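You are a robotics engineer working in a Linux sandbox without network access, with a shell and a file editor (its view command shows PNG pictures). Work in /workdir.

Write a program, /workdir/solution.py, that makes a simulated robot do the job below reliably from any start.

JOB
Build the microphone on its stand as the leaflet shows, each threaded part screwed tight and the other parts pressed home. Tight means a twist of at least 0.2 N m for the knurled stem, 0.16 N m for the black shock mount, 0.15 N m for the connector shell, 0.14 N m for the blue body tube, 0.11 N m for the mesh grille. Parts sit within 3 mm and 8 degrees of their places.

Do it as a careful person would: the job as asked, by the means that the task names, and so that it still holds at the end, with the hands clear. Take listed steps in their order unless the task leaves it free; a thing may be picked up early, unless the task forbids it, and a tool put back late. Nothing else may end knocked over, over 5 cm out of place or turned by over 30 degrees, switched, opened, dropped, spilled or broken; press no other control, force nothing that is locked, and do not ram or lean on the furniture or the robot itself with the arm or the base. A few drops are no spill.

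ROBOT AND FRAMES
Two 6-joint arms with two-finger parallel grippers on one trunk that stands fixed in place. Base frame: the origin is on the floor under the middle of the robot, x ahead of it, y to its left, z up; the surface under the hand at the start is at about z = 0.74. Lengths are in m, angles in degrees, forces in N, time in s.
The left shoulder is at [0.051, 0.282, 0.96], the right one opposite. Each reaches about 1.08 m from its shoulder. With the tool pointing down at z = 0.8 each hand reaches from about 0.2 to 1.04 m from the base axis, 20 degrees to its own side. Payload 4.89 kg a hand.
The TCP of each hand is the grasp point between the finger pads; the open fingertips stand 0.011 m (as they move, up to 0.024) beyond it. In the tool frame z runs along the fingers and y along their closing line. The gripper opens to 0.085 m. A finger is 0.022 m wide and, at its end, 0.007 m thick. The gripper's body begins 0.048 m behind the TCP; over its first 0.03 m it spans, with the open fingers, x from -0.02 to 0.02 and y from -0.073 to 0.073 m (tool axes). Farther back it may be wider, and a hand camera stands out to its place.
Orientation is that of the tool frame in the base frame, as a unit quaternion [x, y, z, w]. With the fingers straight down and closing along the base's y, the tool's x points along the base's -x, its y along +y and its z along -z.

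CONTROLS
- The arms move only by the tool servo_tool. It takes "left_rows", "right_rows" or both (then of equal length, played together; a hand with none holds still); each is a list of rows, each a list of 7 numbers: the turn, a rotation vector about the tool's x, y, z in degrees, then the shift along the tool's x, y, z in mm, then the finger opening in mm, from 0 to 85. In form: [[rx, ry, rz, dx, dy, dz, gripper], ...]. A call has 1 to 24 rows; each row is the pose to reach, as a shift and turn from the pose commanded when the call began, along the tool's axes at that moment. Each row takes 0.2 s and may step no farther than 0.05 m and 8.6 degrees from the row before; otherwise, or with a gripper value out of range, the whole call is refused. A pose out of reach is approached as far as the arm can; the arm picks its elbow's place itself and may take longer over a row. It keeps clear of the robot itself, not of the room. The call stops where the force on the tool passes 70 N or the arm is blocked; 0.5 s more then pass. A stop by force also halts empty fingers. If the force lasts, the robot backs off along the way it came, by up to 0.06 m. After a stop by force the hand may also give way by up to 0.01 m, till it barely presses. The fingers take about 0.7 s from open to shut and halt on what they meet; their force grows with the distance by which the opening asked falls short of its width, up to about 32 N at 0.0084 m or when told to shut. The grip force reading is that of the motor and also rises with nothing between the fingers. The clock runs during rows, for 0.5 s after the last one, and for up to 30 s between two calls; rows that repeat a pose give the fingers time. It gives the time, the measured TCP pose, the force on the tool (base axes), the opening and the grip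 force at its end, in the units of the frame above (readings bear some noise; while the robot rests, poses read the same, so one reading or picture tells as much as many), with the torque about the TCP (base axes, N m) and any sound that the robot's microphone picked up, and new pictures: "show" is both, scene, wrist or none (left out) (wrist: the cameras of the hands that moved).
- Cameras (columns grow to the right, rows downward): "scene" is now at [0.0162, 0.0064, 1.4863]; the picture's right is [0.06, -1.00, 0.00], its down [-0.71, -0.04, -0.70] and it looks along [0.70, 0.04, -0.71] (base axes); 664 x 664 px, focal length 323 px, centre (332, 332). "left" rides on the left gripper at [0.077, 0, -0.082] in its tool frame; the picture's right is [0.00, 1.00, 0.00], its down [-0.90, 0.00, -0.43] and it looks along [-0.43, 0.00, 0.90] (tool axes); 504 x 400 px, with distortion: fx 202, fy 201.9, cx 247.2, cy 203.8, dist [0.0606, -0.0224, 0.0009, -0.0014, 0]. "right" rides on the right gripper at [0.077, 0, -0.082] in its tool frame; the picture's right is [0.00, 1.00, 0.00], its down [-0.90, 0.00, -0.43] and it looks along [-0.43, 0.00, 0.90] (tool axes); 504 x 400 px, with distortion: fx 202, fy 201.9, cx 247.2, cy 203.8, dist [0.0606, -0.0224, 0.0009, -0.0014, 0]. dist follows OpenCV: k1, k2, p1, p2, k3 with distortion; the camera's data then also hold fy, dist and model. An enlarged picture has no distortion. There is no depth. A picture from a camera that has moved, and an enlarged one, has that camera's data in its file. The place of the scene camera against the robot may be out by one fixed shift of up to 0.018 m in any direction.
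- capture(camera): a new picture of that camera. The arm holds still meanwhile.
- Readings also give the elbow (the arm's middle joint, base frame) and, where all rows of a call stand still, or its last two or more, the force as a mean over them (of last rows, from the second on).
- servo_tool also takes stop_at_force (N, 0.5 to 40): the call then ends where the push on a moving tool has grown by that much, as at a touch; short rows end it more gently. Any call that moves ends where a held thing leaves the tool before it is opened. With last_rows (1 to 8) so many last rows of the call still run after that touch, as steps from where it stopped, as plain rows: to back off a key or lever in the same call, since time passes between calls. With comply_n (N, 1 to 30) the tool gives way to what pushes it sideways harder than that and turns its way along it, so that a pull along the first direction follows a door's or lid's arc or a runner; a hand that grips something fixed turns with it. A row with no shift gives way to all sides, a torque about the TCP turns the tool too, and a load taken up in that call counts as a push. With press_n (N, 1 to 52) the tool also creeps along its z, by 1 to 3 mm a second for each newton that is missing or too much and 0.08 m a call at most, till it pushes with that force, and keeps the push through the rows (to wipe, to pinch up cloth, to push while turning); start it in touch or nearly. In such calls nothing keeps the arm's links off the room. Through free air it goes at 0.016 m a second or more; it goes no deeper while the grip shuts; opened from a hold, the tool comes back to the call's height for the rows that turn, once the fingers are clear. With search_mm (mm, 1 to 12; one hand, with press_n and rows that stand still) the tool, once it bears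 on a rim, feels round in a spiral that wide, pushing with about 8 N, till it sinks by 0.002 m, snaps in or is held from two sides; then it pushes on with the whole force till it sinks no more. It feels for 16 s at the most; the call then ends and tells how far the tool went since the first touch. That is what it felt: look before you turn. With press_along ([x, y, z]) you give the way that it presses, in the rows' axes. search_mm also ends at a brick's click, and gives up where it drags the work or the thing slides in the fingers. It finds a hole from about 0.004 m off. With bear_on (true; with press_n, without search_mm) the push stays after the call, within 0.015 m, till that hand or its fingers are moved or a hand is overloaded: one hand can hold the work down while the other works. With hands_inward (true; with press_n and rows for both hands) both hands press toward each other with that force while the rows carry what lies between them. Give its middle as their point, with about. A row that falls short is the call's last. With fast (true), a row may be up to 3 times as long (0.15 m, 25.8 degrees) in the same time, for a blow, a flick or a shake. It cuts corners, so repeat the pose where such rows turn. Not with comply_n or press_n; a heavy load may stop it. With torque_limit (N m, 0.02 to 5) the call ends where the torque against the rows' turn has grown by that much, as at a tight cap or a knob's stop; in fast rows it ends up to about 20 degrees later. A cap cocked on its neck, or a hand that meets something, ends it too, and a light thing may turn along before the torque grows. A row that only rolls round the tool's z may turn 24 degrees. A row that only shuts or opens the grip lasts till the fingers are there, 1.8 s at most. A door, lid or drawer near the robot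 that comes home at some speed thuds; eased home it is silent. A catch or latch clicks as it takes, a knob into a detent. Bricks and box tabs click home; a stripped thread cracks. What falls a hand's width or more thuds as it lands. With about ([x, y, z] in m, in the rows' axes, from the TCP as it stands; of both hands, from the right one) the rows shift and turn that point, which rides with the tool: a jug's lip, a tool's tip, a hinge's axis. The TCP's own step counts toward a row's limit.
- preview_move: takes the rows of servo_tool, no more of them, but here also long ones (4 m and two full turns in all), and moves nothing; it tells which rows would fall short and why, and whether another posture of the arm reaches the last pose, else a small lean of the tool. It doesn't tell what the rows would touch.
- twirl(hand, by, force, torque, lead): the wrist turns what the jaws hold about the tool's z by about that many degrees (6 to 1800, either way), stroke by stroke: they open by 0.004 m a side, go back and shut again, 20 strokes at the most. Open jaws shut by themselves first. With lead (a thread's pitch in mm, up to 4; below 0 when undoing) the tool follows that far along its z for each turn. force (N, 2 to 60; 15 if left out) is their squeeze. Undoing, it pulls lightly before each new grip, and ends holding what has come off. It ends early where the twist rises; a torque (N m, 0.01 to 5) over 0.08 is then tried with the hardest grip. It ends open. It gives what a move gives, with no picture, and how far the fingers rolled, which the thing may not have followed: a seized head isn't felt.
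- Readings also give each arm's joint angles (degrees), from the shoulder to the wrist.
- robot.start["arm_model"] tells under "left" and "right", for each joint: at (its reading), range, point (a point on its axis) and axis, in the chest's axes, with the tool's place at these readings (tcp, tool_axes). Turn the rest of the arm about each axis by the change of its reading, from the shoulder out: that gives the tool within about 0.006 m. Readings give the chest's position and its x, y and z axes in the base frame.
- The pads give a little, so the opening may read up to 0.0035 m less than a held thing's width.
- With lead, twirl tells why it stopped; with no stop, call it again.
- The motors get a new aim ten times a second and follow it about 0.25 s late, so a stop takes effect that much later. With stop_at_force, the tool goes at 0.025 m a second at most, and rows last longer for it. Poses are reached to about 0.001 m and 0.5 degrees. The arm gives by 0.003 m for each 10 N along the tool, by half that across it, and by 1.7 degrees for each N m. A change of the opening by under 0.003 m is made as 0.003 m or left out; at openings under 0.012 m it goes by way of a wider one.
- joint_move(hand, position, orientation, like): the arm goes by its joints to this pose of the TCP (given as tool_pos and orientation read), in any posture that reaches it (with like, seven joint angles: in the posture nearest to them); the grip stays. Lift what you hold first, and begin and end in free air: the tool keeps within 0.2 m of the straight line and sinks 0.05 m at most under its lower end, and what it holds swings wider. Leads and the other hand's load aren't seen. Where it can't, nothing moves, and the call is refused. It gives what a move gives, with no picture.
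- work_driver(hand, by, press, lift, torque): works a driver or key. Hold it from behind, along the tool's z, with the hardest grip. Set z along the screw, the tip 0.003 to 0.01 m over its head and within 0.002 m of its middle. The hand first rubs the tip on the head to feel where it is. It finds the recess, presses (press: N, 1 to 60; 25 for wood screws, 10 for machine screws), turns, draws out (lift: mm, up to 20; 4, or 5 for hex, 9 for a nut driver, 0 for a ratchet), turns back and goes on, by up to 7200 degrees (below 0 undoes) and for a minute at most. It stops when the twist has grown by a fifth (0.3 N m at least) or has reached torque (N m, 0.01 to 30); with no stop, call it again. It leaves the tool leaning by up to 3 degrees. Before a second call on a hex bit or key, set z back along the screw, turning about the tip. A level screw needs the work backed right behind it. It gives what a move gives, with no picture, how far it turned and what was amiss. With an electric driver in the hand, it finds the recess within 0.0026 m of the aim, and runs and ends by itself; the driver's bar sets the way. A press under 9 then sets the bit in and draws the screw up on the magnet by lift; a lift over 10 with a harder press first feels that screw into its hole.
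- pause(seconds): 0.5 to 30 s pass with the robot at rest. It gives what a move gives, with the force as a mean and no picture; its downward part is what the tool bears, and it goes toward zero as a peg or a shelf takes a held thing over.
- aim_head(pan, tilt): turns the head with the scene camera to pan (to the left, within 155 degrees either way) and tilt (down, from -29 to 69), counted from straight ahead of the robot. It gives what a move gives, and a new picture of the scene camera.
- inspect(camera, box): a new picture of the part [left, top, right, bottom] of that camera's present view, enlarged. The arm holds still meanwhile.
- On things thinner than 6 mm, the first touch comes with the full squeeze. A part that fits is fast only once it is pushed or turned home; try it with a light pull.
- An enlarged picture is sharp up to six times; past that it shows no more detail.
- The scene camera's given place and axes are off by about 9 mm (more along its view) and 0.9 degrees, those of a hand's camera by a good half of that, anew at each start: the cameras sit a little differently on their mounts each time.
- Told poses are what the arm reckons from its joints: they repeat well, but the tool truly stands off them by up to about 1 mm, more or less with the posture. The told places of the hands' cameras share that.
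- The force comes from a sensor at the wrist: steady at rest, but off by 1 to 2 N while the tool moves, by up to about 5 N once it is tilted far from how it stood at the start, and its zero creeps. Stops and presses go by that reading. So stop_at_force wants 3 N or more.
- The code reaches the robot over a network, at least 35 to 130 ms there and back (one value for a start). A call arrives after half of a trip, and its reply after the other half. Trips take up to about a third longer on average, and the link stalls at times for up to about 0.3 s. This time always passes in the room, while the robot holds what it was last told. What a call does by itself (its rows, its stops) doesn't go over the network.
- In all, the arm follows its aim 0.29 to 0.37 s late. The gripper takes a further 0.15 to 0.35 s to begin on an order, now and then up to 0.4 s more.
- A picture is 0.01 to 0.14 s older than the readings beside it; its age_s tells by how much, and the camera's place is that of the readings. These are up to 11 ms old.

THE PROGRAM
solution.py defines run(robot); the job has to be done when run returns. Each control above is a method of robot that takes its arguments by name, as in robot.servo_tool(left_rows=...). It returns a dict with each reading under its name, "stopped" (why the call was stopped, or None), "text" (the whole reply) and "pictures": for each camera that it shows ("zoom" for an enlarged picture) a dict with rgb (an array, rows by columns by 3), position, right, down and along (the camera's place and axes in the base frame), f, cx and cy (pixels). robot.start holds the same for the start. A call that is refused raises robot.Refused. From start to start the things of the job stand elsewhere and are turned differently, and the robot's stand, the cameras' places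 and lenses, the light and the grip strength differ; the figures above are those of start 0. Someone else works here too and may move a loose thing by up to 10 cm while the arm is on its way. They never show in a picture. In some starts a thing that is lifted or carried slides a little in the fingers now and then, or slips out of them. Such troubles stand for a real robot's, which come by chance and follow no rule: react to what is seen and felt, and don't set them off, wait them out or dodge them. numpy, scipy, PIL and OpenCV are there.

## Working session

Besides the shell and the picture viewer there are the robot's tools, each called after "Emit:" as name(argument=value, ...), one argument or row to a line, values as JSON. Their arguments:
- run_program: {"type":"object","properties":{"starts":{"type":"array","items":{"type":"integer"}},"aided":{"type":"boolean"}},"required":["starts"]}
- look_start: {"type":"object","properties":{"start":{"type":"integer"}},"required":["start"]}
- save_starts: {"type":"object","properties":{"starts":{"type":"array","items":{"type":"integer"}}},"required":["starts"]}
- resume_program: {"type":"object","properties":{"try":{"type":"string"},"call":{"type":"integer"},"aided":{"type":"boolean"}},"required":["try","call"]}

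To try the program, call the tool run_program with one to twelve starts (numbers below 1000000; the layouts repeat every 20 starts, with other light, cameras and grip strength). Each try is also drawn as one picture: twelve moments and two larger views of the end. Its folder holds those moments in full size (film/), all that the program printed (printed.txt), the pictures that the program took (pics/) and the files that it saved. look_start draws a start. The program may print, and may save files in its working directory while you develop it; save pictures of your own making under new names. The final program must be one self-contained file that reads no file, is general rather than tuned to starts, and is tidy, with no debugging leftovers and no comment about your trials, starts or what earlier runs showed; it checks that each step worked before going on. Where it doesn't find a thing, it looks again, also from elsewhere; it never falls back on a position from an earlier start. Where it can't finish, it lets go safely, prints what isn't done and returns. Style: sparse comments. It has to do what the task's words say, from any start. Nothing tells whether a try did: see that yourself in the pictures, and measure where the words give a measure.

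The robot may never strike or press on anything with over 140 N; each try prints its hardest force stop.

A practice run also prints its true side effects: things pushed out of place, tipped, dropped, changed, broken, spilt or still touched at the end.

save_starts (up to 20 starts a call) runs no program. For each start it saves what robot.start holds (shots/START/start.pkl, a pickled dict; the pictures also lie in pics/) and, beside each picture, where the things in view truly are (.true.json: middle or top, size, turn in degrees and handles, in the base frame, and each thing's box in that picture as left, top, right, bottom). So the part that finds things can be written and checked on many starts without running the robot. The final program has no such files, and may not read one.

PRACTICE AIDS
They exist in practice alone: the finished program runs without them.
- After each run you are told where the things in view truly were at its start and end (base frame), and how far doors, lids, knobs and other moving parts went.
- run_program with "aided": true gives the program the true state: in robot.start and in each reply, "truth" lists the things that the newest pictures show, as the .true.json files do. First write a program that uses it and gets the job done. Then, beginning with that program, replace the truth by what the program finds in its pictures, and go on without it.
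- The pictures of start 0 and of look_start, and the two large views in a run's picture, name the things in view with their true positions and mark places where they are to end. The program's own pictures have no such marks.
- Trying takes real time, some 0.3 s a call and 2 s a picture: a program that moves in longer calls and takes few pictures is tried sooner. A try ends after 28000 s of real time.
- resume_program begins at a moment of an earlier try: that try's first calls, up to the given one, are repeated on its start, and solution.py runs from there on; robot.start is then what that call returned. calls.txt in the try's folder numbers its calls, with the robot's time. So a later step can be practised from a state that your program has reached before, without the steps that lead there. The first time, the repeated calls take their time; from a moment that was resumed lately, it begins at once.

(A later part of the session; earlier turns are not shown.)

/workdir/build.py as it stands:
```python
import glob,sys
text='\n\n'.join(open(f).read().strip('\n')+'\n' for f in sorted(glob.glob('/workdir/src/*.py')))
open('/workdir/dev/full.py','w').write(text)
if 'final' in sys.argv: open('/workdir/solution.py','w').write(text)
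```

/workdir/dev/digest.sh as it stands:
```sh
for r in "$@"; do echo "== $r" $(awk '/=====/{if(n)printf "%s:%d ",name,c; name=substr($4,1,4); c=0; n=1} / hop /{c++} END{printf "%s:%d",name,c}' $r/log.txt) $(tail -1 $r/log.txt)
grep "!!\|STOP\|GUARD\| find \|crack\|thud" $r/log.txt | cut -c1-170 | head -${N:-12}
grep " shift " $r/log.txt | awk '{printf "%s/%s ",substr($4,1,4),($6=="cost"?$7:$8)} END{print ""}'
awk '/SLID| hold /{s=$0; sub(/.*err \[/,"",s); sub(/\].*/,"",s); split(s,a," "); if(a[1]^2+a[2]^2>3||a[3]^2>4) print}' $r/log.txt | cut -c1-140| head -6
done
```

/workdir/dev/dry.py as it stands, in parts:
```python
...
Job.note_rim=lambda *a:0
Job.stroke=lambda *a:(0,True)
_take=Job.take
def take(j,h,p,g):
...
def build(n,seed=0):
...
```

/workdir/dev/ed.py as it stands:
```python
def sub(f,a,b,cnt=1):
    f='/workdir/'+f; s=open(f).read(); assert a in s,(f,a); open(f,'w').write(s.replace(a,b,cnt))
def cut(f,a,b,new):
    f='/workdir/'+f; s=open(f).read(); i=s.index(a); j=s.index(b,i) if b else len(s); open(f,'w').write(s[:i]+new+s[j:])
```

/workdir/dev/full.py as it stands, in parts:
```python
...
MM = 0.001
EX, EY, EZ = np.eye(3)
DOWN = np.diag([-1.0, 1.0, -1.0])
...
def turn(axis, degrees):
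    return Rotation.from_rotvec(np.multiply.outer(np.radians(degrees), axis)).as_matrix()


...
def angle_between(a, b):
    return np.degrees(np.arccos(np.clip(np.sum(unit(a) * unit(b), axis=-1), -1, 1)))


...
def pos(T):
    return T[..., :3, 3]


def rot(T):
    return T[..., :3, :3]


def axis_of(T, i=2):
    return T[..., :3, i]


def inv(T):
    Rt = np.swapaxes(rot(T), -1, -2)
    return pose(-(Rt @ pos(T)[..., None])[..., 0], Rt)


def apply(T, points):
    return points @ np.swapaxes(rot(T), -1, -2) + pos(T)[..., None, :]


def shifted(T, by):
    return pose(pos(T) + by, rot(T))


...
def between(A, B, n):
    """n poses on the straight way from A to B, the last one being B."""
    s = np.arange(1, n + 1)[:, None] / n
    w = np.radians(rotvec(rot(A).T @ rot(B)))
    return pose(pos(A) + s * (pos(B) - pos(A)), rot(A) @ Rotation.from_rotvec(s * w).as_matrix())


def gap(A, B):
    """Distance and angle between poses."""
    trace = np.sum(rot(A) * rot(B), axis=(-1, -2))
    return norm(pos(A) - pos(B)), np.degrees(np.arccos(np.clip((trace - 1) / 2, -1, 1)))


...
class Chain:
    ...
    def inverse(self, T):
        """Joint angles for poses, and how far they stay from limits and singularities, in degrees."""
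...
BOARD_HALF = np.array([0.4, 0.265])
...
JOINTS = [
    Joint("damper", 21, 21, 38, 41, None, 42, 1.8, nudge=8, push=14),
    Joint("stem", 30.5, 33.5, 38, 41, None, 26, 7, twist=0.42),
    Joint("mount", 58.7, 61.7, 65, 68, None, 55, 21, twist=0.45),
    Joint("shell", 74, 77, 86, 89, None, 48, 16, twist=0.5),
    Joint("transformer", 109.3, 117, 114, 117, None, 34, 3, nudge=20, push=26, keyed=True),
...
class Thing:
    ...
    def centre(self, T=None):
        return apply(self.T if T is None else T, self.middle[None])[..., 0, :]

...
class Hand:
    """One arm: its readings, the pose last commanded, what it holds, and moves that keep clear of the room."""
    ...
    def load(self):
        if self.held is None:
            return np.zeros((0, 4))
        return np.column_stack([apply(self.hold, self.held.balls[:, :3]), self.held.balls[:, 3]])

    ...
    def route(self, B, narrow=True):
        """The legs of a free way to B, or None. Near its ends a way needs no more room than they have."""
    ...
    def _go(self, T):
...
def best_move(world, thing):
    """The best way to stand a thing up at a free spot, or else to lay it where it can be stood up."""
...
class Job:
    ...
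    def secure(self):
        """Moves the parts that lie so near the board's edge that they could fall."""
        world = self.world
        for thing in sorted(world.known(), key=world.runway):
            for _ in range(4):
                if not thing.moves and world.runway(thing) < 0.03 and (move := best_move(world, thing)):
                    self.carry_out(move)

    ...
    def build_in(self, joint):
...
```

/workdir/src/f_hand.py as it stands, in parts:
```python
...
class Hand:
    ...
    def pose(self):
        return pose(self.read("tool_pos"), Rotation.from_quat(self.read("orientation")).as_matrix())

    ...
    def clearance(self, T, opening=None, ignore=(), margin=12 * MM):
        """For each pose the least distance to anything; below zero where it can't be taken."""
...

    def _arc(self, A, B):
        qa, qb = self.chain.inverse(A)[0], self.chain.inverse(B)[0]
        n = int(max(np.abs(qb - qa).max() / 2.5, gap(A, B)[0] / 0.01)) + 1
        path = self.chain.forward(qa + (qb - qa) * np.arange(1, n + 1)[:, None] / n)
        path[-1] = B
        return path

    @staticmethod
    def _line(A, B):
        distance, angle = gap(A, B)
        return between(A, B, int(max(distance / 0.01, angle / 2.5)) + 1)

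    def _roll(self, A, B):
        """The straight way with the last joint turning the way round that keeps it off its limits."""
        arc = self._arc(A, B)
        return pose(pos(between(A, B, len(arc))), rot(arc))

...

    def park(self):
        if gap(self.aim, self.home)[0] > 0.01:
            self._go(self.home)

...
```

Emit:
run_program(
  starts=[320,321,322,324],
  aided=true,
)

```text
start 320: the program ran to its end; ended at 2496 s after 1133 calls; force stops 0; side effects: none; picture: runs/061_start320/film.png
truly, at the start (base frame, m): heavy round stand foot middle [0.625, 0.012, 0.772], turned -5.0 degrees; red rubber damper middle [0.658, 0.169, 0.757], turned -4.0 degrees; knurled stem middle [0.477, 0.186, 0.765], turned -162.0 degrees; black shock mount middle [0.491, 0.304, 0.767], turned -135.0 degrees; connector shell middle [0.609, 0.305, 0.774], turned 60.0 degrees; copper output transformer middle [0.721, 0.213, 0.764], turned -10.0 degrees; green circuit board middle [0.451, 0.027, 0.757], turned -91.0 degrees; blue body tube middle [0.461, -0.206, 0.776], turned 32.0 degrees; cream capsule deck middle [0.678, -0.317, 0.766], turned -129.0 degrees; gold microphone capsule middle [0.47, -0.3, 0.758], turned 160.0 degrees; mesh grille middle [0.546, -0.158, 0.777], turned 49.0 degrees; pop screen middle [0.521, -0.261, 0.878], turned -91.0 degrees; microphone leaflet middle [0.88, 0.031, 0.885], turned -91.0 degrees; microphone work board middle [0.718, 0.035, 0.754], turned -91.0 degrees
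truly, at the end (base frame, m): heavy round stand foot middle [0.625, 0.012, 0.772], turned -5.0 degrees; red rubber damper middle [0.626, 0.012, 0.777], turned -25.0 degrees; knurled stem middle [0.625, 0.012, 0.801], turned -112.0 degrees; black shock mount middle [0.625, 0.012, 0.826], turned 152.0 degrees; connector shell middle [0.625, 0.012, 0.847], turned 51.0 degrees; copper output transformer middle [0.625, 0.012, 0.873], turned -5.0 degrees; green circuit board middle [0.625, 0.012, 0.902], turned -6.0 degrees; blue body tube middle [0.625, 0.012, 0.897], turned -116.0 degrees; mesh grille middle [0.625, 0.012, 0.969], turned 12.0 degrees; pop screen middle [0.62, -0.05, 0.898], turned -5.0 degrees
damper: the damper is not where it was
left: [] 1133 calls

start 321: the program ran to its end; ended at 2316 s after 1071 calls; force stops 0; side effects: none; picture: runs/061_start321/film.png
truly, at the start (base frame, m): heavy round stand foot middle [0.514, 0.001, 0.772], turned -91.0 degrees; red rubber damper middle [0.383, 0.159, 0.757], turned 59.0 degrees; knurled stem middle [0.393, 0.068, 0.765], turned 131.0 degrees; black shock mount middle [0.514, 0.351, 0.767], turned 179.0 degrees; connector shell middle [0.501, 0.183, 0.774], turned 55.0 degrees; copper output transformer middle [0.633, 0.281, 0.764], turned 23.0 degrees; green circuit board middle [0.374, -0.352, 0.757], turned -49.0 degrees; blue body tube middle [0.584, -0.376, 0.776], turned -126.0 degrees; cream capsule deck middle [0.526, -0.126, 0.766], turned 107.0 degrees; gold microphone capsule middle [0.511, -0.278, 0.758], turned 51.0 degrees; mesh grille middle [0.492, -0.35, 0.777], turned -40.0 degrees; pop screen middle [0.427, -0.313, 0.878], turned -92.0 degrees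; microphone work board middle [0.625, -0.018, 0.754], turned -92.0 degrees; microphone leaflet middle [0.787, -0.022, 0.885], turned -92.0 degrees
truly, at the end (base frame, m): heavy round stand foot middle [0.514, 0.001, 0.772], turned -91.0 degrees; red rubber damper middle [0.515, 0.002, 0.777], turned 28.0 degrees; knurled stem middle [0.514, 0.001, 0.801], turned -88.0 degrees; black shock mount middle [0.514, 0.001, 0.826], turned 157.0 degrees; connector shell middle [0.514, 0.001, 0.847], turned 35.0 degrees; green circuit board middle [0.514, 0.001, 0.902], turned -93.0 degrees; blue body tube middle [0.514, 0.001, 0.897], turned -123.0 degrees; cream capsule deck middle [0.514, 0.001, 0.949], turned 104.0 degrees; mesh grille middle [0.514, 0.001, 0.969], turned 159.0 degrees; pop screen middle [0.452, 0.003, 0.898], turned -92.0 degrees
damper: the fingers did not get hold of the damper
left: [] 1071 calls

start 322: the program ran to its end; ended at 3816 s after 1117 calls; force stops 0; side effects: studio mic circuit on the floor; picture: runs/061_start322/film.png
truly, at the start (base frame, m): heavy round stand foot middle [0.486, 0.002, 0.772], turned 83.0 degrees; red rubber damper middle [0.62, 0.164, 0.757], turned -49.0 degrees; knurled stem middle [0.64, 0.092, 0.765], turned 95.0 degrees; black shock mount middle [0.498, 0.2, 0.767], turned 173.0 degrees; connector shell middle [0.677, 0.339, 0.774], turned 88.0 degrees; copper output transformer middle [0.655, 0.044, 0.764], turned 173.0 degrees; green circuit board middle [0.331, -0.357, 0.749], turned 91.0 degrees; blue body tube middle [0.421, -0.373, 0.776], turned 156.0 degrees; cream capsule deck middle [0.633, -0.185, 0.766], turned -54.0 degrees; gold microphone capsule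 middle [0.575, -0.356, 0.758], turned -1.0 degrees; mesh grille middle [0.64, -0.353, 0.777], turned 155.0 degrees; pop screen middle [0.428, -0.277, 0.878], turned -94.0 degrees; microphone work board middle [0.638, 0.009, 0.754], turned -94.0 degrees; microphone leaflet middle [0.799, -0.002, 0.885], turned -94.0 degrees
truly, at the end (base frame, m): heavy round stand foot middle [0.486, 0.002, 0.772], turned 83.0 degrees; red rubber damper middle [0.486, 0.003, 0.777], turned -55.0 degrees; knurled stem middle [0.486, 0.002, 0.801], turned 76.0 degrees; black shock mount middle [0.486, 0.002, 0.826], turned 145.0 degrees; connector shell middle [0.486, 0.002, 0.847], turned 154.0 degrees; copper output transformer middle [0.486, 0.002, 0.873], turned 83.0 degrees; green circuit board middle [0.508, -0.124, 0.005], turned 168.0 degrees; blue body tube middle [0.548, -0.145, 0.795], turned 125.0 degrees; cream capsule deck middle [0.633, -0.185, 0.766], turned -54.0 degrees; gold microphone capsule middle [0.575, -0.357, 0.758], turned -1.0 degrees; mesh grille middle [0.638, -0.356, 0.777], turned -119.0 degrees; pop screen middle [0.428, -0.277, 0.878], turned -94.0 degrees; microphone work board middle [0.638, 0.009, 0.754], turned -94.0 degrees; microphone leaflet middle [0.799, -0.002, 0.885], turned -94.0 degrees
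damper: the circuit board slipped out of the fingers
damper: the tube slipped out of the fingers
circuit board: the circuit board is not where it was
circuit board: the circuit board is not where it was
circuit board: the circuit board is not where it was
left: ['circuit board', 'tube', 'deck', 'capsule', 'grille', 'pop screen'] 1117 calls

start 324: the program ran to its end; ended at 2328 s after 1100 calls; force stops 0; side effects: none; picture: runs/061_start324/film.png
truly, at the start (base frame, m): heavy round stand foot middle [0.782, -0.022, 0.772], turned -89.0 degrees; red rubber damper middle [0.831, 0.134, 0.757], turned -150.0 degrees; knurled stem middle [0.835, 0.313, 0.765], turned 15.0 degrees; black shock mount middle [0.691, 0.321, 0.767], turned 73.0 degrees; connector shell middle [0.602, 0.158, 0.774], turned -5.0 degrees; copper output transformer middle [0.742, 0.216, 0.764], turned -151.0 degrees; green circuit board middle [0.606, -0.344, 0.757], turned -116.0 degrees; blue body tube middle [0.902, -0.309, 0.776], turned -51.0 degrees; cream capsule deck middle [0.611, -0.153, 0.766], turned 7.0 degrees; gold microphone capsule middle [0.8, -0.189, 0.758], turned 178.0 degrees; mesh grille middle [0.79, -0.299, 0.777], turned 168.0 degrees; pop screen middle [0.67, -0.323, 0.878], turned -89.0 degrees; microphone work board middle [0.857, -0.022, 0.754], turned -89.0 degrees
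truly, at the end (base frame, m): heavy round stand foot middle [0.782, -0.022, 0.772], turned -90.0 degrees; red rubber damper middle [0.782, -0.023, 0.777], turned -164.0 degrees; black shock mount middle [0.782, -0.022, 0.826], turned 157.0 degrees; connector shell middle [0.782, -0.022, 0.847], turned 82.0 degrees; green circuit board middle [0.782, -0.022, 0.902], turned 89.0 degrees; blue body tube middle [0.782, -0.022, 0.897], turned -55.0 degrees; cream capsule deck middle [0.782, -0.022, 0.949], turned 52.0 degrees; gold microphone capsule middle [0.782, -0.022, 0.976], turned 87.0 degrees; mesh grille middle [0.782, -0.022, 0.969], turned -94.0 degrees; pop screen middle [0.72, -0.023, 0.898], turned -89.0 degrees
stem: the stem is not where it was
left: [] 1100 calls
```

```bash
cd /workdir/runs; sh ../dev/digest.sh 061*; head -70 061_start322/log.txt | cut -c1-200
```

```text
== 061_start320 damp:1 stem:1 moun:1 shel:3 tran:1 circ:1 tube:1 deck:1 caps:1 gril:1 pop:1 1133 2496 end cpu 174
  59   125   find deck 6 0.77 err [ 99.41 317.41  -1.86] tilt 134/0 at [0.78 0.  ]
  62   156   find deck 1 1.55 err [-0.49 -0.27 -0.5 ] tilt 0/0 at [ 0.68 -0.32]
 166   412 !! in sight the damper is not where it was ['sight', 'lose']
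circ/3.2 stem/3.1 tube/4.3 tube/2.5 deck/1.1 caps/5.9 caps/4.3 gril/3.3 
== 061_start321 damp:1 stem:1 moun:1 shel:1 tran:1 circ:1 tube:1 deck:1 caps:1 gril:5 pop:1 1071 2316 end cpu 136
  58   117   find grille 6 0.59 err [  8.41 692.01   0.25] tilt 90/91 at [0.5  0.34]
  58   117   find grille 6 0.35 err [-24.24  16.88  10.75] tilt 0/91 at [ 0.47 -0.33]
  61   147   find tube 1 1.47 err [ 0.13  0.17 -0.1 ] tilt 90/90 at [ 0.58 -0.38]
  61   147   find grille 1 1.12 err [-0.02  1.02  0.25] tilt 90/91 at [ 0.49 -0.35]
  82   189 !! in fail the fingers did not get hold of the damper ['fail']
stem/3.1 circ/5.9 circ/3.8 tube/3.5 caps/4.5 gril/2.3 
  82   189 !! in fail the fingers did not get hold of the damper ['fail']
 555  1223   SLID 0.33/0.41 [-0.29  0.    3.99] 0.0 err [-1.18 -2.75 -2.74] tilt 0/1 yaw 1.1
== 061_start322 damp:1 stem:1 moun:1 shel:2 tran:1 circ:0 1117 3816 end cpu 1616
  57   114   find circuit board 6 0.67 err [ 1.7  -2.08 -4.01] tilt 92/76 yaw -6.5 at [ 0.33 -0.36]
  57   114   find grille 6 0.73 err [2.26 1.05 0.25] tilt 90/91 at [ 0.64 -0.35]
  60   149   find capsule 1 1.22 err [ 0.07 -0.06  0.37] tilt 95/95 yaw 8.8 at [ 0.58 -0.36]
  80   205  . STOP stopped in row 13 (right hand): the held thing left the tool; the commanded pose is now the measured one [-0.1, 0.4, -0.1]
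  80   205 !! in fail the circuit board slipped out of the fingers ['fail']
 230   910 !! in fail the tube slipped out of the fingers ['fail']
 280  1204   find circuit board 1 0.30 err [-32.   313.87 758.26] tilt 76/92 yaw -37.9 at [0.48 0.19]
 828  2568 !! in sight_upright the circuit board is not where it was ['sight_upright', 'lose']
 972  3195 !! in sight_upright the circuit board is not where it was ['sight_upright', 'lose']
1117  3816 !! in sight_upright the circuit board is not where it was ['sight_upright', 'lose']
1117  3816 GUARD
circ/5.4 tube/2.8 tube/2.7 stem/3.1 
== 061_start324 damp:1 stem:1 moun:1 shel:2 tran:1 circ:1 tube:1 deck:1 caps:1 gril:3 pop:1 1100 2328 end cpu 138
  57   115   find grille 6 0.62 err [ 2.19 -0.92  0.25] tilt 90/91 at [ 0.79 -0.3 ]
  60   140   find grille 1 1.07 err [ 0.46 -1.    0.25] tilt 90/91 at [ 0.79 -0.3 ]
 158   334 !! in sight the stem is not where it was ['sight', 'lose']
stem/4.1 circ/4.1 tube/3.0 caps/5.9 caps/4.6 gril/4.3 gril/2.4 
 753  1629   SLID 0.58/0.69 [-0.01  0.    1.6 ] 0.0 err [ 0.52  0.03 -2.4 ] tilt 0/1
  33    62 calibrated left [-3.04  4.94  7.63] [-0.1   0.32 -0.59] m[0.74 0.72 0.68 0.67 0.79 0.82] err [-0.11  0.76] yaw 0.3 mat [ 81.16 111.58 139.05]
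  57   114 calibrated right [-3.15 -2.15 -5.52] [0.29 0.15 0.1 ] m[0.68 0.68 0.54 0.48 0.72 0.75] err [0.14 0.61] yaw 0.4 mat [56.33 78.88 98.84]
  57   114   find circuit board 6 0.67 err [ 1.7  -2.08 -4.01] tilt 92/76 yaw -6.5 at [ 0.33 -0.36]
  57   114   find grille 6 0.73 err [2.26 1.05 0.25] tilt 90/91 at [ 0.64 -0.35]
  60   149   find capsule 1 1.22 err [ 0.07 -0.06  0.37] tilt 95/95 yaw 8.8 at [ 0.58 -0.36]
  60   149 surveyed; missing []
  60   149 ===== damper cpu 57
  67   166 sight right circuit board m[0.48 0.39] [0.45 0.45] err [0.58 0.19 2.26] tilt 76/76 yaw -0.0
  67   166 shift circuit board right cost 5.4 lean 6->70 tilt 0 w30 to [ 0.55 -0.14]
  78   198 took circuit board w28.8 f 31.5 marks 822 err [ 0.57 -0.46  1.56] tilt 76/80 yaw -0.4
  80   205  . STOP stopped in row 13 (right hand): the held thing left the tool; the commanded pose is now the measured one [-0.1, 0.4, -0.1]
  80   205 !! in fail the circuit board slipped out of the fingers ['fail']
 211   850    tube err [8.26 0.19 0.9 ] tilt 90/91
 211   850    circuit board lost
 211   850    grille err [4.26 4.05 0.25] tilt 90/90
 211   850 surveyed; missing ['circuit board']
 220   884 sight right tube m[0.64 0.71] [-0.57  1.28] err [0.39 0.53 0.9 ] tilt 90/91
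 220   884 shift tube right cost 2.8 lean 40->50 tilt 0 w48 to [ 0.55 -0.14]
 229   906 took tube w46.5 f 32.3 marks 693 err [-0.01  0.35  0.9 ] tilt 90/91
 230   910 !! in fail the tube slipped out of the fingers ['fail']
 280  1204   find circuit board 1 0.30 err [-32.   313.87 758.26] tilt 76/92 yaw -37.9 at [0.48 0.19]
 364  1567    circuit board lost
 364  1567    grille err [4.26 4.05 0.25] tilt 90/90
 364  1567 surveyed; missing ['circuit board']
 372  1598 sight right tube m[0.64 0.54] [-0.27  1.2 ] err [-0.11  0.25  0.9 ] tilt 90/90
 372  1598 shift tube right cost 2.7 lean 40->50 tilt 0 w48 to [ 0.55 -0.14]
 380  1616 took tube w46.5 f 33.7 marks 2160 err [0.43 0.2  1.  ] tilt 90/90
 386  1631   hold 0.39/0.42 err [ 0.12  0.73 -0.34] tilt 0/0
 402  1664 stack left m[0.65 0.65] err [-0.22  0.83] yaw 0.2
 409  1677 sight left damper m[0.83 0.86] [1.2  1.76] err [-0.6   0.56 -0.4 ] tilt 0/0
 417  1688 took damper w38.0 f 34.2 marks 528 err [-0.26 -0.47  0.4 ] tilt 0/0
 421  1695   hover m[0.72] [-0.28 -0.46 -0.  ]
 423  1696   SLID 0.57/0.60 [-0.   0.   0.4] 0.0 err [ 0.03 -0.18 -0.2 ] tilt 0/0
 431  1707   hop [ 0.35  0.3  -0.2 ] S [-0.8  0.   0.2]
 432  1709  . servo {'press_n': 8.0}   z56.0 F [-1.2, 0.8, 0.1] tz 0.0 j6 -31.7 w41.3
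 435  1712   hold 0.56/0.57 err [ 0.23 -0.58 -1.  ] tilt 0/0
 437  1717  . servo {'press_n': 14}   z44.1 F [-3.7, 2.5, 14.8] tz -0.04 j6 -31.9 w41.5
 448  1736 upright damper m[0.65 0.71] err [-0.59  0.61  0.35] tilt 0/0 over seat [ 0.67 -0.25]
 448  1736 ===== stem cpu 875
 455  1748 sight left stem m[0.41 0.57] [1.76 0.98] err [-0.8  0.4  0. ] tilt 90/90
 455  1748 shift stem left cost 3.1 lean 40->50 tilt 0 w26 to [0.62 0.11]
 463  1765 took stem w25.5 f 37.7 marks 585 err [-0.89 -0.31  0.2 ] tilt 90/90
 467  1774   hold 0.36/0.38 err [-0.44  1.59  0.8 ] tilt 0/2
 481  1798 stack left m[0.62 0.64] err [-0.08  0.59] yaw 0.2
 488  1811 sight left stem m[0.59 0.6 ] [0.98 0.71] err [-0.08  0.42  0.  ] tilt 0/0
 496  1822 took stem w26.0 f 37.4 marks 633 err [ 0.12  0.39 -0.  ] tilt 0/0
 500  1829   hover m[0.66] [ 0.29 -0.04  0.  ]
 502  1830   SLID 0.36/0.44 [-0.05  0.   10.8 ] 0.0 err [-0.14 -0.08  1.2 ] tilt 0/0
 510  1843   hop [-0.13 -0.32 -5.3 ]  [-0.6  0.2 -0.7]
 512  1844   hold 0.73/0.73 err [-0.23  0.23  0.8 ] tilt 0/0
 530  1941  . servo {'torque_limit': 0.16}   z61.1 F [-1.8, 0.7, 1.5] tz 0.02 j6 -15.3 w25.5
 533  1946    yaws [('foot', 83.0), ('stem', -121.0)]
 535  1953  . servo {'torque_limit': 0.16}   z60.7 F [-0.9, 1.1, 1.0] tz 0.02 j6 -15.2 w25.5
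 538  1958    yaws [('foot', 83.0), ('stem', 144.0)]
 540  1963  . servo {'torque_limit': 0.16}  stopped in row 13  z60.8 F [-0.4, 0.6, -0.1] tz -0.14 j6 32.4 w26.0
 543  1966    yaws [('foot', 83.0), ('stem', 96.0)]
 545  1974  . servo {'torque_limit': 0.42}   z60.8 F [-0.2, 0.4, -0.5] tz 0.28 j6 58.0 w25.5
 548  1977    yaws [('foot', 83.0), ('stem', 87.0)]
 550  1980  . servo {'torque_limit': 0.16}  stopped in row 2 ( z60.8 F [-1.0, 0.8, -0.2] tz -0.17 j6 80.5 w25.5
 553  1982    yaws [('foot', 83.0), ('stem', 84.0)]
 555  1985  . servo {'torque_limit': 0.42}  stopped in row 4 ( z60.8 F [-1.3, 0.6, 1.5] tz -0.05 j6 79.3 w25.5
 558  1987    yaws [('foot', 83.0), ('stem', 82.0)]
 568  2003 upright stem m[0.51 0.55] err [-0.36  0.75  0.16] tilt 0/0 over seat [ 0.32 -0.34]
 568  2003 ===== mount cpu 883
 575  2016 stack left m[0.58 0.58] err [-0.28  0.88] yaw 0.3
 582  2028 sight left mount m[0.44 0.51] [0.71 0.85] err [-0.34  0.27  0.2 ] tilt 0/0
 590  2039 took mount w54.8 f 37.5 marks 2196 err [-0.24 -0.58 -0.7 ] tilt 0/1
 594  2046   hover m[0.62] [-0.16 -0.07 -0.  ]
 596  2047   hold 0.53/0.54 err [-0.42 -0.07 -0.5 ] tilt 0/0
 604  2060   hop [-0.21  0.06 -4.4 ]  [-0.7  0.1 -0.2]
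```

View /workdir/runs/061_start322/film.png

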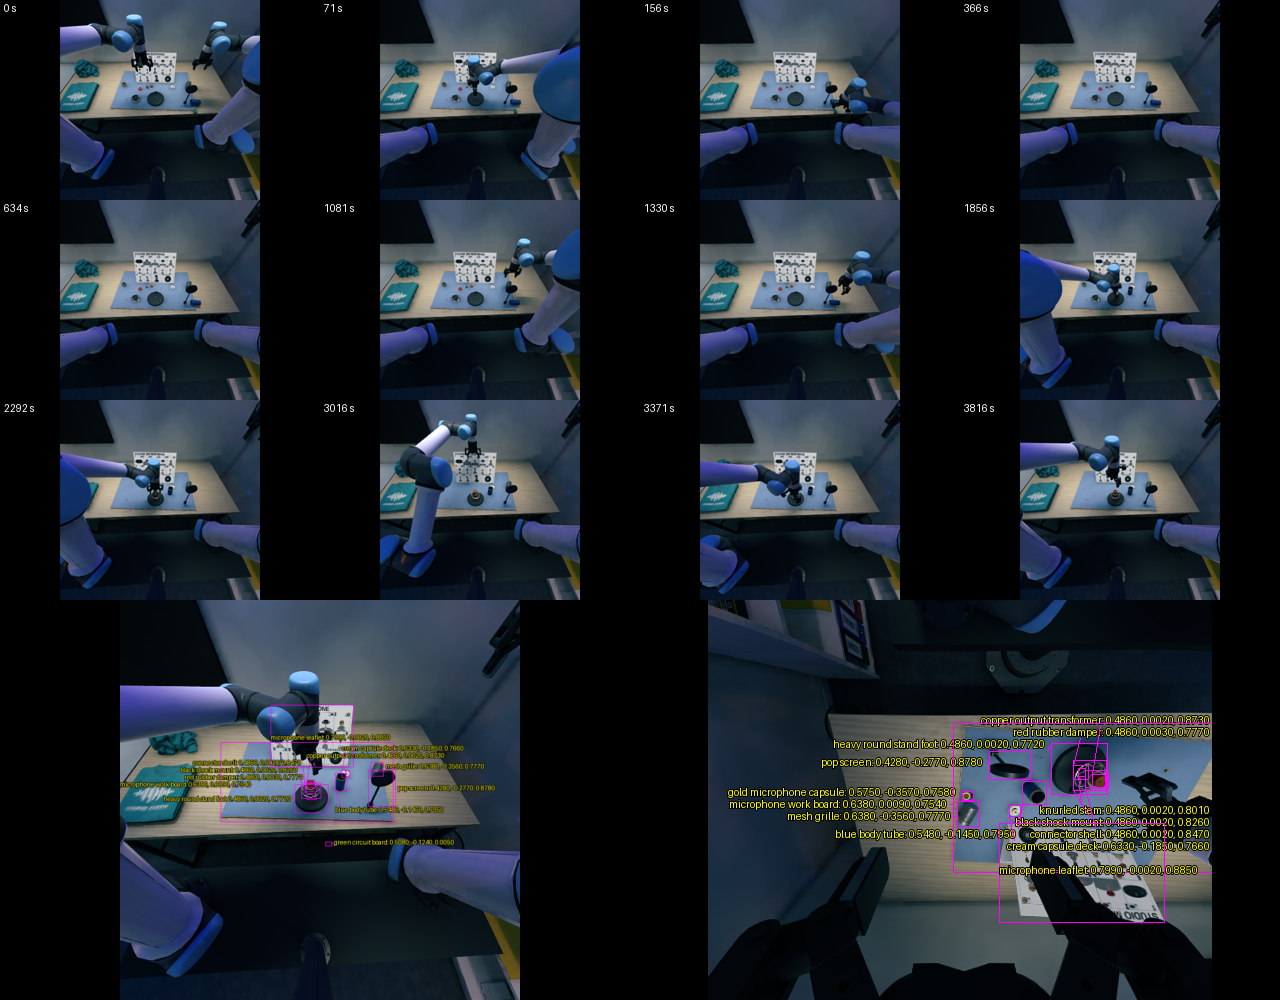

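```bash
cd /workdir/runs; sed -n 76,84p 061_start322/calls.txt | cut -c1-600; sed -n 228,233p 061_start322/calls.txt | cut -c1-400; grep -B6 -A8 "!! " 061_start320/log.txt 061_start321/log.txt 061_start324/log.txt | cut -d/ -f2 | cut -c9-180
```

```text
76 196.8 s servo_tool
77 197.9 s pause
78 197.9 s inspect
79 200.9 s servo_tool
80 204.6 s servo_tool
81 209.3 s servo_tool
82 212.2 s servo_tool
83 212.3 s capture
84 212.4 s inspect
228 906.4 s pause
229 906.4 s inspect
230 909.6 s servo_tool
231 913.5 s servo_tool
232 913.6 s capture
233 913.7 s inspect
 112   275   SLID 0.31
 130   328 sight right tube m[0.65 0.71] [1.09 1.36] err [-0.31  0.04  0.9 ] tilt 90
 130   328 shift tube right cost 4.3 lean 10->10 tilt 90 w48 to [ 0.73 -0.27]
 139   355 took tube w46.2 f 36.4 marks 1479 err [-0.3  -0.06  0.99] tilt 90
 144   369   hold 0.60
 159   399 stack left m[0.63 0.65] err [-0.02 -0.94] yaw -0.3
 166   412 !! in sight the damper is not where it was ['sight', 'lose']
 174   416 surveyed; missing []
 181   434 stack left m[0.63 0.65] err [ 0.04 -0.82] yaw -0.2
 188   446 sight left damper m[0.88 0.8 ] [2.12 1.8 ] err [-0.74 -0.76 -0.4 ] tilt 0
 196   458 took damper w37.7 f 39.1 marks 525 err [ 0.03 -0.83  0.2 ] tilt 1
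 200   465   hover m[0.66] [-0.26 -0.05  0.  ]
 202   467   SLID 0.51
 210   480   hop [-0.21  0.19 -3.5 ]  [-0.2 -0.3 -0.5]
 212   481   hold 0.64

  61   147   find tube 1 1.47 err [ 0.13  0.17 -0.1 ] tilt 90
  61   147   find grille 1 1.12 err [-0.02  1.02  0.25] tilt 90
  61   147 surveyed; missing []
  61   147 ===== damper cpu 46
  69   167 stack left m[0.64 0.63] err [-0.1   0.38] yaw -0.3
  76   179 sight left damper m[0.86 0.82] [1.12 1.79] err [ 0.34 -0.06 -0.4 ] tilt 0
  82   189 !! in fail the fingers did not get hold of the damper ['fail']
  92   197    grille err [2.98 3.02 0.25] tilt 90
  92   197 surveyed; missing []
  99   214 stack left m[0.63 0.76] err [0.15 0.44] yaw -0.1
 106   227 sight left damper m[0.88 0.9 ] [2.13 1.9 ] err [-0.14  0.31 -0.4 ] tilt 0
 114   239 took damper w38.9 f 26.6 marks 546 err [-0.3   0.36  0.1 ] tilt 0
 118   245   hover m[0.79] [-0.07 -0.15 -0.  ]
 120   247   hold 0.55
 128   260   hop [ 0.33  0.56 -4.6 ]  [0.6 0.4 0.8]

 113   237 ===== stem cpu 44
 120   250 sight left stem m[0.64 0.61] [1.96 1.38] err [ 0.34 -0.12  0.  ] tilt 90
 120   250 shift stem left cost 4.1 lean 20->70 tilt 0 w26 to [0.83 0.22]
 129   269 took stem w25.5 f 27.9 marks 696 err [-0.59  0.18  0.04] tilt 90
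 135   286   SLID 0.36
 151   320 stack left m[0.76 0.74] err [-0.42 -0.5 ] yaw -0.7
 158   334 !! in sight the stem is not where it was ['sight', 'lose']
 166   339    grille err [-0.54 -4.    0.25] tilt 90
 166   339    stem err [-4.32 -0.62 -6.  ] tilt 90
 166   339 surveyed; missing []
 173   359 sight left stem m[0.58 0.55] [0.13 0.85] err [-0.42  0.13  0.  ] tilt 0
 180   372 stack left m[0.61 0.65] err [-0.45 -0.4 ] yaw -0.6
 188   383 took stem w25.5 f 28.4 marks 588 err [0.   0.02 0.1 ] tilt 0
 192   390   hover m[0.67] [0.18 0.12 0.  ]
 194   391   hold 0.63
```

```bash
cd /workdir/dev; cat > t_hold.py <<'EOF'
import pickle,sys,numpy as np
np.set_printoptions(precision=3,suppress=True)
for r in sys.argv[1:]:
    H=pickle.load(open(f'/workdir/runs/{r}/holds.pkl','rb'))
    for h in H[:8]: print(r,h['n'],h['kind'],h['name'],h['tool'][:3,3],h['truth'] and h['truth']['centre'])
EOF
python t_hold.py 061_start324 061_start321 061_start320
cat > t_route.py <<'EOF'
from mock import *
import pickle,glob,full
j=pickle.load(open(glob.glob('/workdir/runs/061_start322/job_damper_*.pkl')[0],'rb'))
H=pickle.load(open('/workdir/runs/061_start322/holds.pkl','rb'))[0]
w=j.world; th=w.things['circuit board']; th.T=H['tool']@H['hold']; h=w.hands[1]; th.seen_by=h
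m=best_move(w,th); print(m.cost,pos(m.goal))
h.aim=shifted(th.T@m.grasp.T,EZ*.03); h.held=th; h.hold=inv(m.grasp.T); th.T=None; h.opening=m.grasp.width-.011
legs=h.route(shifted(m.goal@inv(h.hold),EZ*.025))
np.set_printoptions(precision=3,suppress=True)
for leg in legs:
    print('leg',len(leg))
    for T in leg[::4]: print(pos(T), apply(inv(w.bench.T),pos(T)[None])[0], round(angle_between(axis_of(T),-EZ)))
EOF
OMP_NUM_THREADS=1 python t_route.py
```

```text
061_start324 84 take damper [0.83  0.134 0.776] [0.831, 0.134, 0.757]
061_start324 90 check damper [ 0.782 -0.022  0.837] [0.782, -0.022, 0.818]
061_start324 100 check damper [ 0.782 -0.022  0.813] [0.782, -0.023, 0.793]
061_start324 129 take stem [0.848 0.32  0.781] [0.834, 0.316, 0.765]
061_start324 135 check stem [0.84  0.233 0.811] [0.834, 0.218, 0.796]
061_start324 188 take stem [0.779 0.141 0.783] [0.779, 0.141, 0.771]
061_start324 194 check stem [ 0.781 -0.023  0.843] [0.781, -0.023, 0.831]
061_start324 204 check stem [ 0.782 -0.023  0.82 ] [0.782, -0.023, 0.808]
061_start321 114 take damper [0.431 0.144 0.777] [0.431, 0.144, 0.757]
061_start321 120 check damper [0.514 0.002 0.837] [0.514, 0.001, 0.817]
061_start321 130 check damper [0.514 0.002 0.813] [0.514, 0.002, 0.793]
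061_start321 158 take stem [0.382 0.078 0.78 ] [0.391, 0.066, 0.765]
061_start321 163 check stem [0.399 0.098 0.811] [0.409, 0.11, 0.796]
061_start321 192 take stem [0.409 0.109 0.783] [0.409, 0.109, 0.771]
061_start321 198 check stem [0.515 0.002 0.844] [0.515, 0.002, 0.832]
061_start321 208 check stem [0.515 0.002 0.82 ] [0.514, 0.002, 0.808]
061_start320 80 take circuit board [0.433 0.027 0.77 ] [0.452, 0.027, 0.757]
061_start320 85 check circuit board [0.504 0.093 0.82 ] [0.499, 0.08, 0.803]
061_start320 107 take stem [0.47  0.198 0.78 ] [0.475, 0.185, 0.765]
061_start320 112 check stem [0.488 0.173 0.811] [0.502, 0.181, 0.797]
061_start320 139 take tube [ 0.455 -0.201  0.783] [0.459, -0.2, 0.775]
061_start320 144 check tube [ 0.767 -0.284  0.807] [0.771, -0.286, 0.8]
061_start320 196 take damper [0.708 0.162 0.776] [0.708, 0.163, 0.757]
061_start320 202 check damper [0.625 0.011 0.837] [0.626, 0.012, 0.817]
5.271842788117552 [ 0.548 -0.144  0.752]
leg 25
[ 0.343 -0.359  0.818] [ 0.388 -0.27   0.066] 6
[ 0.34  -0.368  0.856] [ 0.397 -0.273  0.104] 6
[ 0.336 -0.377  0.895] [ 0.407 -0.276  0.143] 6
[ 0.333 -0.387  0.933] [ 0.416 -0.279  0.181] 6
[ 0.329 -0.396  0.972] [ 0.426 -0.281  0.22 ] 6
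[ 0.326 -0.406  1.01 ] [ 0.435 -0.284  0.258] 6
[ 0.322 -0.415  1.049] [ 0.445 -0.287  0.297] 6
leg 102
[ 0.324 -0.415  1.05 ] [ 0.446 -0.286  0.298] 6
[ 0.331 -0.418  1.057] [ 0.447 -0.279  0.305] 6
[ 0.337 -0.42   1.064] [ 0.449 -0.272  0.312] 5
[ 0.344 -0.422  1.071] [ 0.451 -0.265  0.319] 5
[ 0.351 -0.425  1.078] [ 0.453 -0.258  0.326] 5
[ 0.357 -0.427  1.085] [ 0.455 -0.251  0.333] 5
[ 0.364 -0.429  1.092] [ 0.457 -0.245  0.34 ] 5
[ 0.371 -0.432  1.098] [ 0.459 -0.238  0.346] 4
[ 0.378 -0.434  1.104] [ 0.46  -0.231  0.352] 4
[ 0.385 -0.436  1.111] [ 0.462 -0.223  0.359] 4
[ 0.392 -0.439  1.117] [ 0.464 -0.216  0.365] 4
[ 0.399 -0.441  1.123] [ 0.466 -0.209  0.371] 3
[ 0.406 -0.443  1.129] [ 0.468 -0.202  0.377] 3
[ 0.413 -0.445  1.135] [ 0.469 -0.195  0.383] 3
[ 0.42  -0.447  1.14 ] [ 0.471 -0.188  0.388] 3
[ 0.427 -0.45   1.146] [ 0.473 -0.18   0.394] 2
[ 0.434 -0.452  1.151] [ 0.475 -0.173  0.399] 2
[ 0.441 -0.454  1.157] [ 0.476 -0.166  0.405] 2
[ 0.449 -0.456  1.162] [ 0.478 -0.159  0.41 ] 2
[ 0.456 -0.458  1.167] [ 0.48  -0.151  0.415] 1
[ 0.463 -0.46   1.172] [ 0.481 -0.144  0.42 ] 1
[ 0.47  -0.462  1.177] [ 0.483 -0.136  0.425] 1
[ 0.478 -0.464  1.182] [ 0.484 -0.129  0.43 ] 1
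[ 0.485 -0.466  1.186] [ 0.486 -0.122  0.434] 1
[ 0.492 -0.468  1.191] [ 0.487 -0.114  0.439] 0
[ 0.5   -0.47   1.195] [ 0.489 -0.107  0.443] 0
leg 48
[ 0.504 -0.465  1.194] [ 0.483 -0.103  0.442] 2
[ 0.513 -0.44   1.183] [ 0.458 -0.096  0.431] 8
[ 0.52  -0.415  1.174] [ 0.432 -0.09   0.422] 14
[ 0.527 -0.39   1.166] [ 0.407 -0.085  0.414] 20
[ 0.533 -0.365  1.16 ] [ 0.381 -0.081  0.408] 26
[ 0.538 -0.339  1.155] [ 0.355 -0.077  0.403] 33
[ 0.543 -0.314  1.152] [ 0.33  -0.074  0.4  ] 39
[ 0.548 -0.289  1.149] [ 0.305 -0.07   0.397] 44
[ 0.554 -0.265  1.146] [ 0.28  -0.066  0.394] 50
[ 0.56  -0.24   1.144] [ 0.255 -0.062  0.392] 56
[ 0.566 -0.216  1.141] [ 0.231 -0.057  0.389] 61
[ 0.573 -0.192  1.139] [ 0.206 -0.052  0.387] 66
leg 32
[ 0.578 -0.174  1.126] [ 0.188 -0.048  0.374] 70
[ 0.576 -0.172  1.087] [ 0.186 -0.05   0.335] 70
[ 0.574 -0.171  1.047] [ 0.185 -0.052  0.295] 70
[ 0.572 -0.169  1.008] [ 0.183 -0.054  0.256] 70
[ 0.57  -0.168  0.968] [ 0.182 -0.056  0.216] 70
[ 0.568 -0.166  0.929] [ 0.18  -0.058  0.177] 70
[ 0.566 -0.164  0.889] [ 0.179 -0.061  0.137] 70
[ 0.564 -0.163  0.85 ] [ 0.177 -0.063  0.098] 70
```

```bash
cd /workdir/dev; cat > dry_risk.py <<'EOF'
import dry,full,sys,time
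from dry import *
rec=[]
_follow=Hand.follow; _go=Hand._go
def go(h,T):
    t=time.time(); legs=h.route(T); t=time.time()-t
    if h.held and legs:
        P=np.concatenate(legs); c=apply(inv(h.world.bench.T),h.held.centre(P@h.hold))
        d=c[:,1]+.3; p=1/(1+np.exp(np.clip((d-.3*c[:,2])/(.01+.15*c[:,2]),-30,30)))
        rec.append((h.held.name[:4],c[:,2].max()-max(c[0,2],c[-1,2]),c[:,2].max(),d.min(),p.mean(),len(P),t))
    _go(h,T)
Hand._go=go
tot=[]
for a in sys.argv[1:]:
    n,seed=int(a)%20,int(a)//20; j=build(n,seed); dry.out=[]; rec.clear(); t0=time.time()
    try:
        for joint in JOINTS: j.secure(); j.build_in(joint)
    except Trouble as e: print('FAIL',e)
    print(a,' '.join('%s(+%d h%d d%d p%.2f)'%(r[0],r[1]*100,r[2]*100,r[3]*100,r[4]) for r in rec if r[1]>.07 or r[4]>.1),'| %d carries, sum p %.2f, plan %.1fs max %.1f, all %.0fs rows %d'%(len(rec),sum(r[4] for r in rec),sum(r[6] for r in rec),max(r[6] for r in rec),time.time()-t0,j.world.robot.rows),flush=True)
    tot+=rec
print('mean p %.3f mean h %.3f mean len %.0f'%tuple(np.mean([r[i] for r in tot]) for i in (4,2,5)))
EOF
export OMP_NUM_THREADS=1; (python dry_risk.py 0 1 2 3 4 5 6 7 8 9 > /tmp/r1.txt &  python dry_risk.py 10 11 12 13 14 15 16 17 18 19 > /tmp/r2.txt; wait); cat /tmp/r1.txt /tmp/r2.txt
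```

```text
Still running in the background as job /tmp/bash_jobs.1000/2756ee39e607 (pid 11226).
```

```bash
cat /tmp/r1.txt /tmp/r2.txt
```

```text
FAIL the blade did not snap in
0 circ(+0 h5 d3 p0.11) tube(+13 h20 d-6 p0.34) stem(+3 h8 d1 p0.24) circ(+0 h17 d7 p0.13) caps(+35 h40 d1 p0.56) caps(+0 h25 d7 p0.22) | 19 carries, sum p 1.90, plan 2.2s max 1.1, all 83s rows 4795
FAIL the blade did not snap in
1 stem(+3 h8 d5 p0.12) circ(+31 h36 d0 p0.34) pop (+0 h18 d5 p0.32) pop (+0 h18 d6 p0.28) | 18 carries, sum p 1.27, plan 1.0s max 0.4, all 58s rows 4871
FAIL the blade did not snap in
2 tube(+29 h35 d11 p0.14) circ(+30 h33 d2 p0.34) tube(+9 h16 d12 p0.01) | 21 carries, sum p 0.74, plan 1.3s max 0.3, all 92s rows 5109
FAIL the blade did not snap in
3 caps(+15 h19 d1 p0.36) caps(+0 h25 d10 p0.13) pop (+0 h18 d8 p0.23) pop (+0 h18 d8 p0.27) | 19 carries, sum p 1.47, plan 0.8s max 0.2, all 79s rows 4945
FAIL the blade did not snap in
4 circ(+3 h8 d0 p0.39) shel(+0 h13 d4 p0.13) circ(+0 h17 d7 p0.11) tube(+25 h32 d27 p0.01) deck(+0 h22 d5 p0.27) caps(+0 h25 d8 p0.21) gril(+9 h16 d22 p0.00) pop (+0 h18 d8 p0.21) pop (+0 h18 d9 p0.13) | 19 carries, sum p 1.52, plan 1.3s max 0.5, all 58s rows 4799
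FAIL the blade did not snap in
5 gril(+3 h10 d3 p0.15) deck(+20 h43 d6 p0.25) gril(+0 h30 d10 p0.22) pop (+0 h18 d8 p0.21) pop (+0 h18 d9 p0.13) | 18 carries, sum p 1.14, plan 1.1s max 0.5, all 62s rows 4765
FAIL the blade did not snap in
6 tube(+35 h42 d2 p0.54) tube(+9 h16 d9 p0.14) tube(+0 h23 d9 p0.15) caps(+0 h25 d7 p0.21) pop (+0 h18 d8 p0.21) pop (+0 h18 d9 p0.13) | 21 carries, sum p 1.51, plan 1.2s max 0.4, all 77s rows 5170
FAIL the blade did not snap in
7 pop (+21 h40 d11 p0.27) | 19 carries, sum p 0.54, plan 0.9s max 0.3, all 75s rows 4882
FAIL the blade did not snap in
10 tran(+0 h14 d5 p0.20) deck(+10 h16 d15 p0.01) caps(+9 h14 d18 p0.00) caps(+23 h48 d10 p0.34) | 19 carries, sum p 0.84, plan 1.1s max 0.4, all 65s rows 4980
FAIL the blade did not snap in
11 caps(+5 h9 d4 p0.15) caps(+9 h14 d7 p0.14) caps(+0 h25 d7 p0.20) | 21 carries, sum p 0.65, plan 0.9s max 0.2, all 79s rows 5480
FAIL the blade did not snap in
12 tube(+9 h16 d9 p0.14) tube(+0 h23 d9 p0.15) caps(+11 h15 d7 p0.05) caps(+6 h10 d7 p0.10) caps(+0 h25 d7 p0.21) pop (+0 h18 d8 p0.21) pop (+0 h18 d9 p0.13) | 21 carries, sum p 1.25, plan 0.9s max 0.2, all 77s rows 5110
FAIL the blade did not snap in
13 caps(+0 h25 d10 p0.15) gril(+8 h14 d25 p0.00) pop (+0 h18 d11 p0.15) | 17 carries, sum p 0.62, plan 0.6s max 0.1, all 53s rows 4688
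FAIL the blade did not snap in
14 deck(+0 h22 d11 p0.12) caps(+8 h33 d10 p0.25) | 19 carries, sum p 0.83, plan 1.2s max 0.5, all 77s rows 4972
FAIL the blade did not snap in
15 tran(+0 h14 d5 p0.13) caps(+7 h12 d0 p0.27) caps(+0 h25 d8 p0.21) pop (+0 h18 d8 p0.21) pop (+0 h18 d9 p0.13) | 19 carries, sum p 1.05, plan 0.6s max 0.1, all 82s rows 5021
FAIL the blade did not snap in
16 deck(+10 h15 d4 p0.16) caps(+10 h15 d7 p0.09) pop (+0 h18 d11 p0.13) pop (+0 h18 d12 p0.12) | 19 carries, sum p 0.90, plan 0.7s max 0.1, all 88s rows 5245
FAIL the blade did not snap in
17 moun(+0 h10 d6 p0.11) circ(+9 h14 d29 p0.00) caps(+9 h14 d9 p0.00) gril(+9 h16 d21 p0.00) pop (+21 h40 d10 p0.46) pop (+0 h18 d10 p0.23) | 19 carries, sum p 1.31, plan 1.8s max 0.6, all 103s rows 5002
```

```bash
cd /workdir/dev; cat /tmp/r1.txt /tmp/r2.txt | grep -v FAIL | tail -20 | grep "^8\|^9\|^18\|^19\|mean"; python - <<'EOF'
from ed import *
sub('dev/dry.py',"Job.stroke=lambda *a:(0,True)","Job.stroke=lambda *a:(0,True)\nHand.heard=lambda *a:True")
cut('src/f_hand.py','    @staticmethod\n    def _line(A, B):','    def park(self):','''    def _leg(self, A, B):
        """The straight way with the last joint turning the way round that keeps it off its limits."""
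        arc = self._arc(A, B)
        return pose(pos(between(A, B, len(arc))), rot(arc))

    def _routes(self, A, B, detours):
        """Ways from A to B, each as its key poses and the kind of legs between them."""
        yield [A, B], self._leg
        top, rng, straight = max(pos(A)[2], pos(B)[2]), np.random.default_rng(0), self._leg(A, B)
        for rise in (0.0, 0.03, 0.06, 0.1, 0.15, 0.22, 0.3):
            for back_a, back_b in ((0, 0), (0.06, 0), (0, 0.06), (0.06, 0.06), (0.12, 0.12)):
                a, b = A @ pose([0, 0, -back_a]), B @ pose([0, 0, -back_b])
                yield [A, a, *(shifted(T, EZ * max(0, top + rise - pos(T)[2])) for T in (a, b)), b, B], self._leg
        for _ in range(detours):
            a, b = (shifted(T, rng.normal(0, 0.05, 3) + EZ * rng.uniform(0.02, 0.25)) for T in (A, B))
            via = pose((pos(a) + pos(b)) / 2 + rng.normal(0, 0.08, 3) + EZ * 0.1, turn(EZ, rng.uniform(-90, 90)) @ DOWN)
            yield [A, a, via, b, B], self._arc
        for _ in range(400 if self.held else 0):
            places, turns = straight[np.sort(rng.integers(-len(straight), 2 * len(straight), (2, 2))).clip(0, len(straight) - 1)]
            rise = EZ * rng.uniform(0, 0.4) ** 2
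            vias = pose(pos(places) + rise + rng.normal(0, 0.07, (2, 3)) * [1, 1, 0], rot(turns))
            yield [A, shifted(A, rise * rng.random()), *vias, shifted(B, rise * rng.random()), B], self._leg

    def _hazard(self, keys):
        """A measure of how long a way keeps the held part high over the board or near the table's edge."""
        keys = np.array(keys)
        x, y, z = apply(inv(self.world.bench.T), self.held.centre(keys @ self.hold)).T
        risk = z + 4 * np.maximum(0, 0.4 * z - y - BOARD_HALF[1] + 0.02) + 2 * np.maximum(0, np.abs(x) - BOARD_HALF[0])
        distance, angle = gap(keys[:-1], keys[1:])
        return np.maximum(distance, angle * 0.003) @ (risk[:-1] + risk[1:])

    def route(self, B):
        """The legs of a free way to B, or None. Near its ends a way needs no more room than they have."""
        ends = np.stack([self.aim, B])
        rooms = self.clearance(ends)

        def free(path, margin):
            distance, angle = gap(path, ends[:, None])
            wanted = np.min(rooms[:, None] - 2 * MM + 7 * margin * (distance + angle * MM), axis=0)
            return np.all(self.clearance(path) >= np.minimum(wanted, margin))

        for margin, detours in ((0.014, 20), (0.002, 200)) if rooms[1] > -0.012 else ():
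            routes = self._routes(*ends, detours)
            for keys, leg in sorted(routes, key=lambda route: self._hazard(route[0])) if self.held else routes:
                if free(np.array(keys), margin):
                    legs = [leg(a, b) for a, b in zip(keys, keys[1:])]
                    path = np.concatenate([ends[:1], *legs])
                    jumps = np.abs(np.diff(self.chain.inverse(path)[0], axis=0))
                    if jumps.max() < 25 and free(path[::5], margin) and free(path, margin):
                        return legs
        return None

''')
EOF
cd ..; grep -n "narrow\|_line(\|_roll(" src/*.py; python build.py; cd dev; export OMP_NUM_THREADS=1; (timeout 500 python dry_risk.py 0 1 2 5 > /tmp/r3.txt &  timeout 500 python dry_risk.py 6 7 10 17 > /tmp/r4.txt; wait); cat /tmp/r3.txt /tmp/r4.txt
```

```text
8  | 22 carries, sum p 0.20, plan 0.7s max 0.1, all 76s rows 5386
18 circ(+31 h36 d-3 p0.61) circ(+0 h17 d8 p0.12) tube(+25 h32 d16 p0.09) caps(+25 h50 d17 p0.15) gril(+22 h28 d22 p0.02) pop (+0 h18 d8 p0.21) pop (+0 h18 d9 p0.13) | 19 carries, sum p 1.55, plan 1.9s max 0.6, all 59s rows 4977
0 caps(+0 h3 d0 p0.21) | 19 carries, sum p 0.51, plan 15.7s max 10.4, all 166s rows 4817
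1 circ(+6 h10 d2 p0.12) pop (+0 h18 d5 p0.17) pop (+0 h18 d6 p0.28) | 18 carries, sum p 0.76, plan 10.4s max 6.3, all 79s rows 4870
2 tube(+8 h15 d17 p0.00) | 21 carries, sum p 0.32, plan 7.3s max 2.1, all 108s rows 5124
5 gril(+4 h10 d3 p0.22) pop (+0 h18 d8 p0.15) pop (+0 h18 d9 p0.13) | 18 carries, sum p 0.72, plan 4.0s max 1.3, all 70s rows 4750
mean p 0.031 mean h 0.136 mean len 37
6 pop (+0 h18 d8 p0.15) pop (+0 h18 d9 p0.13) | 21 carries, sum p 0.61, plan 8.3s max 1.6, all 158s rows 5130
7  | 19 carries, sum p 0.22, plan 3.2s max 0.4, all 80s rows 4951
10 caps(+7 h12 d16 p0.00) | 19 carries, sum p 0.32, plan 5.3s max 1.8, all 75s rows 5008
17 gril(+9 h16 d21 p0.00) gril(+1 h31 d10 p0.12) pop (+0 h18 d10 p0.23) | 19 carries, sum p 0.79, plan 7.3s max 2.8, all 122s rows 5071
mean p 0.025 mean h 0.134 mean len 37
```

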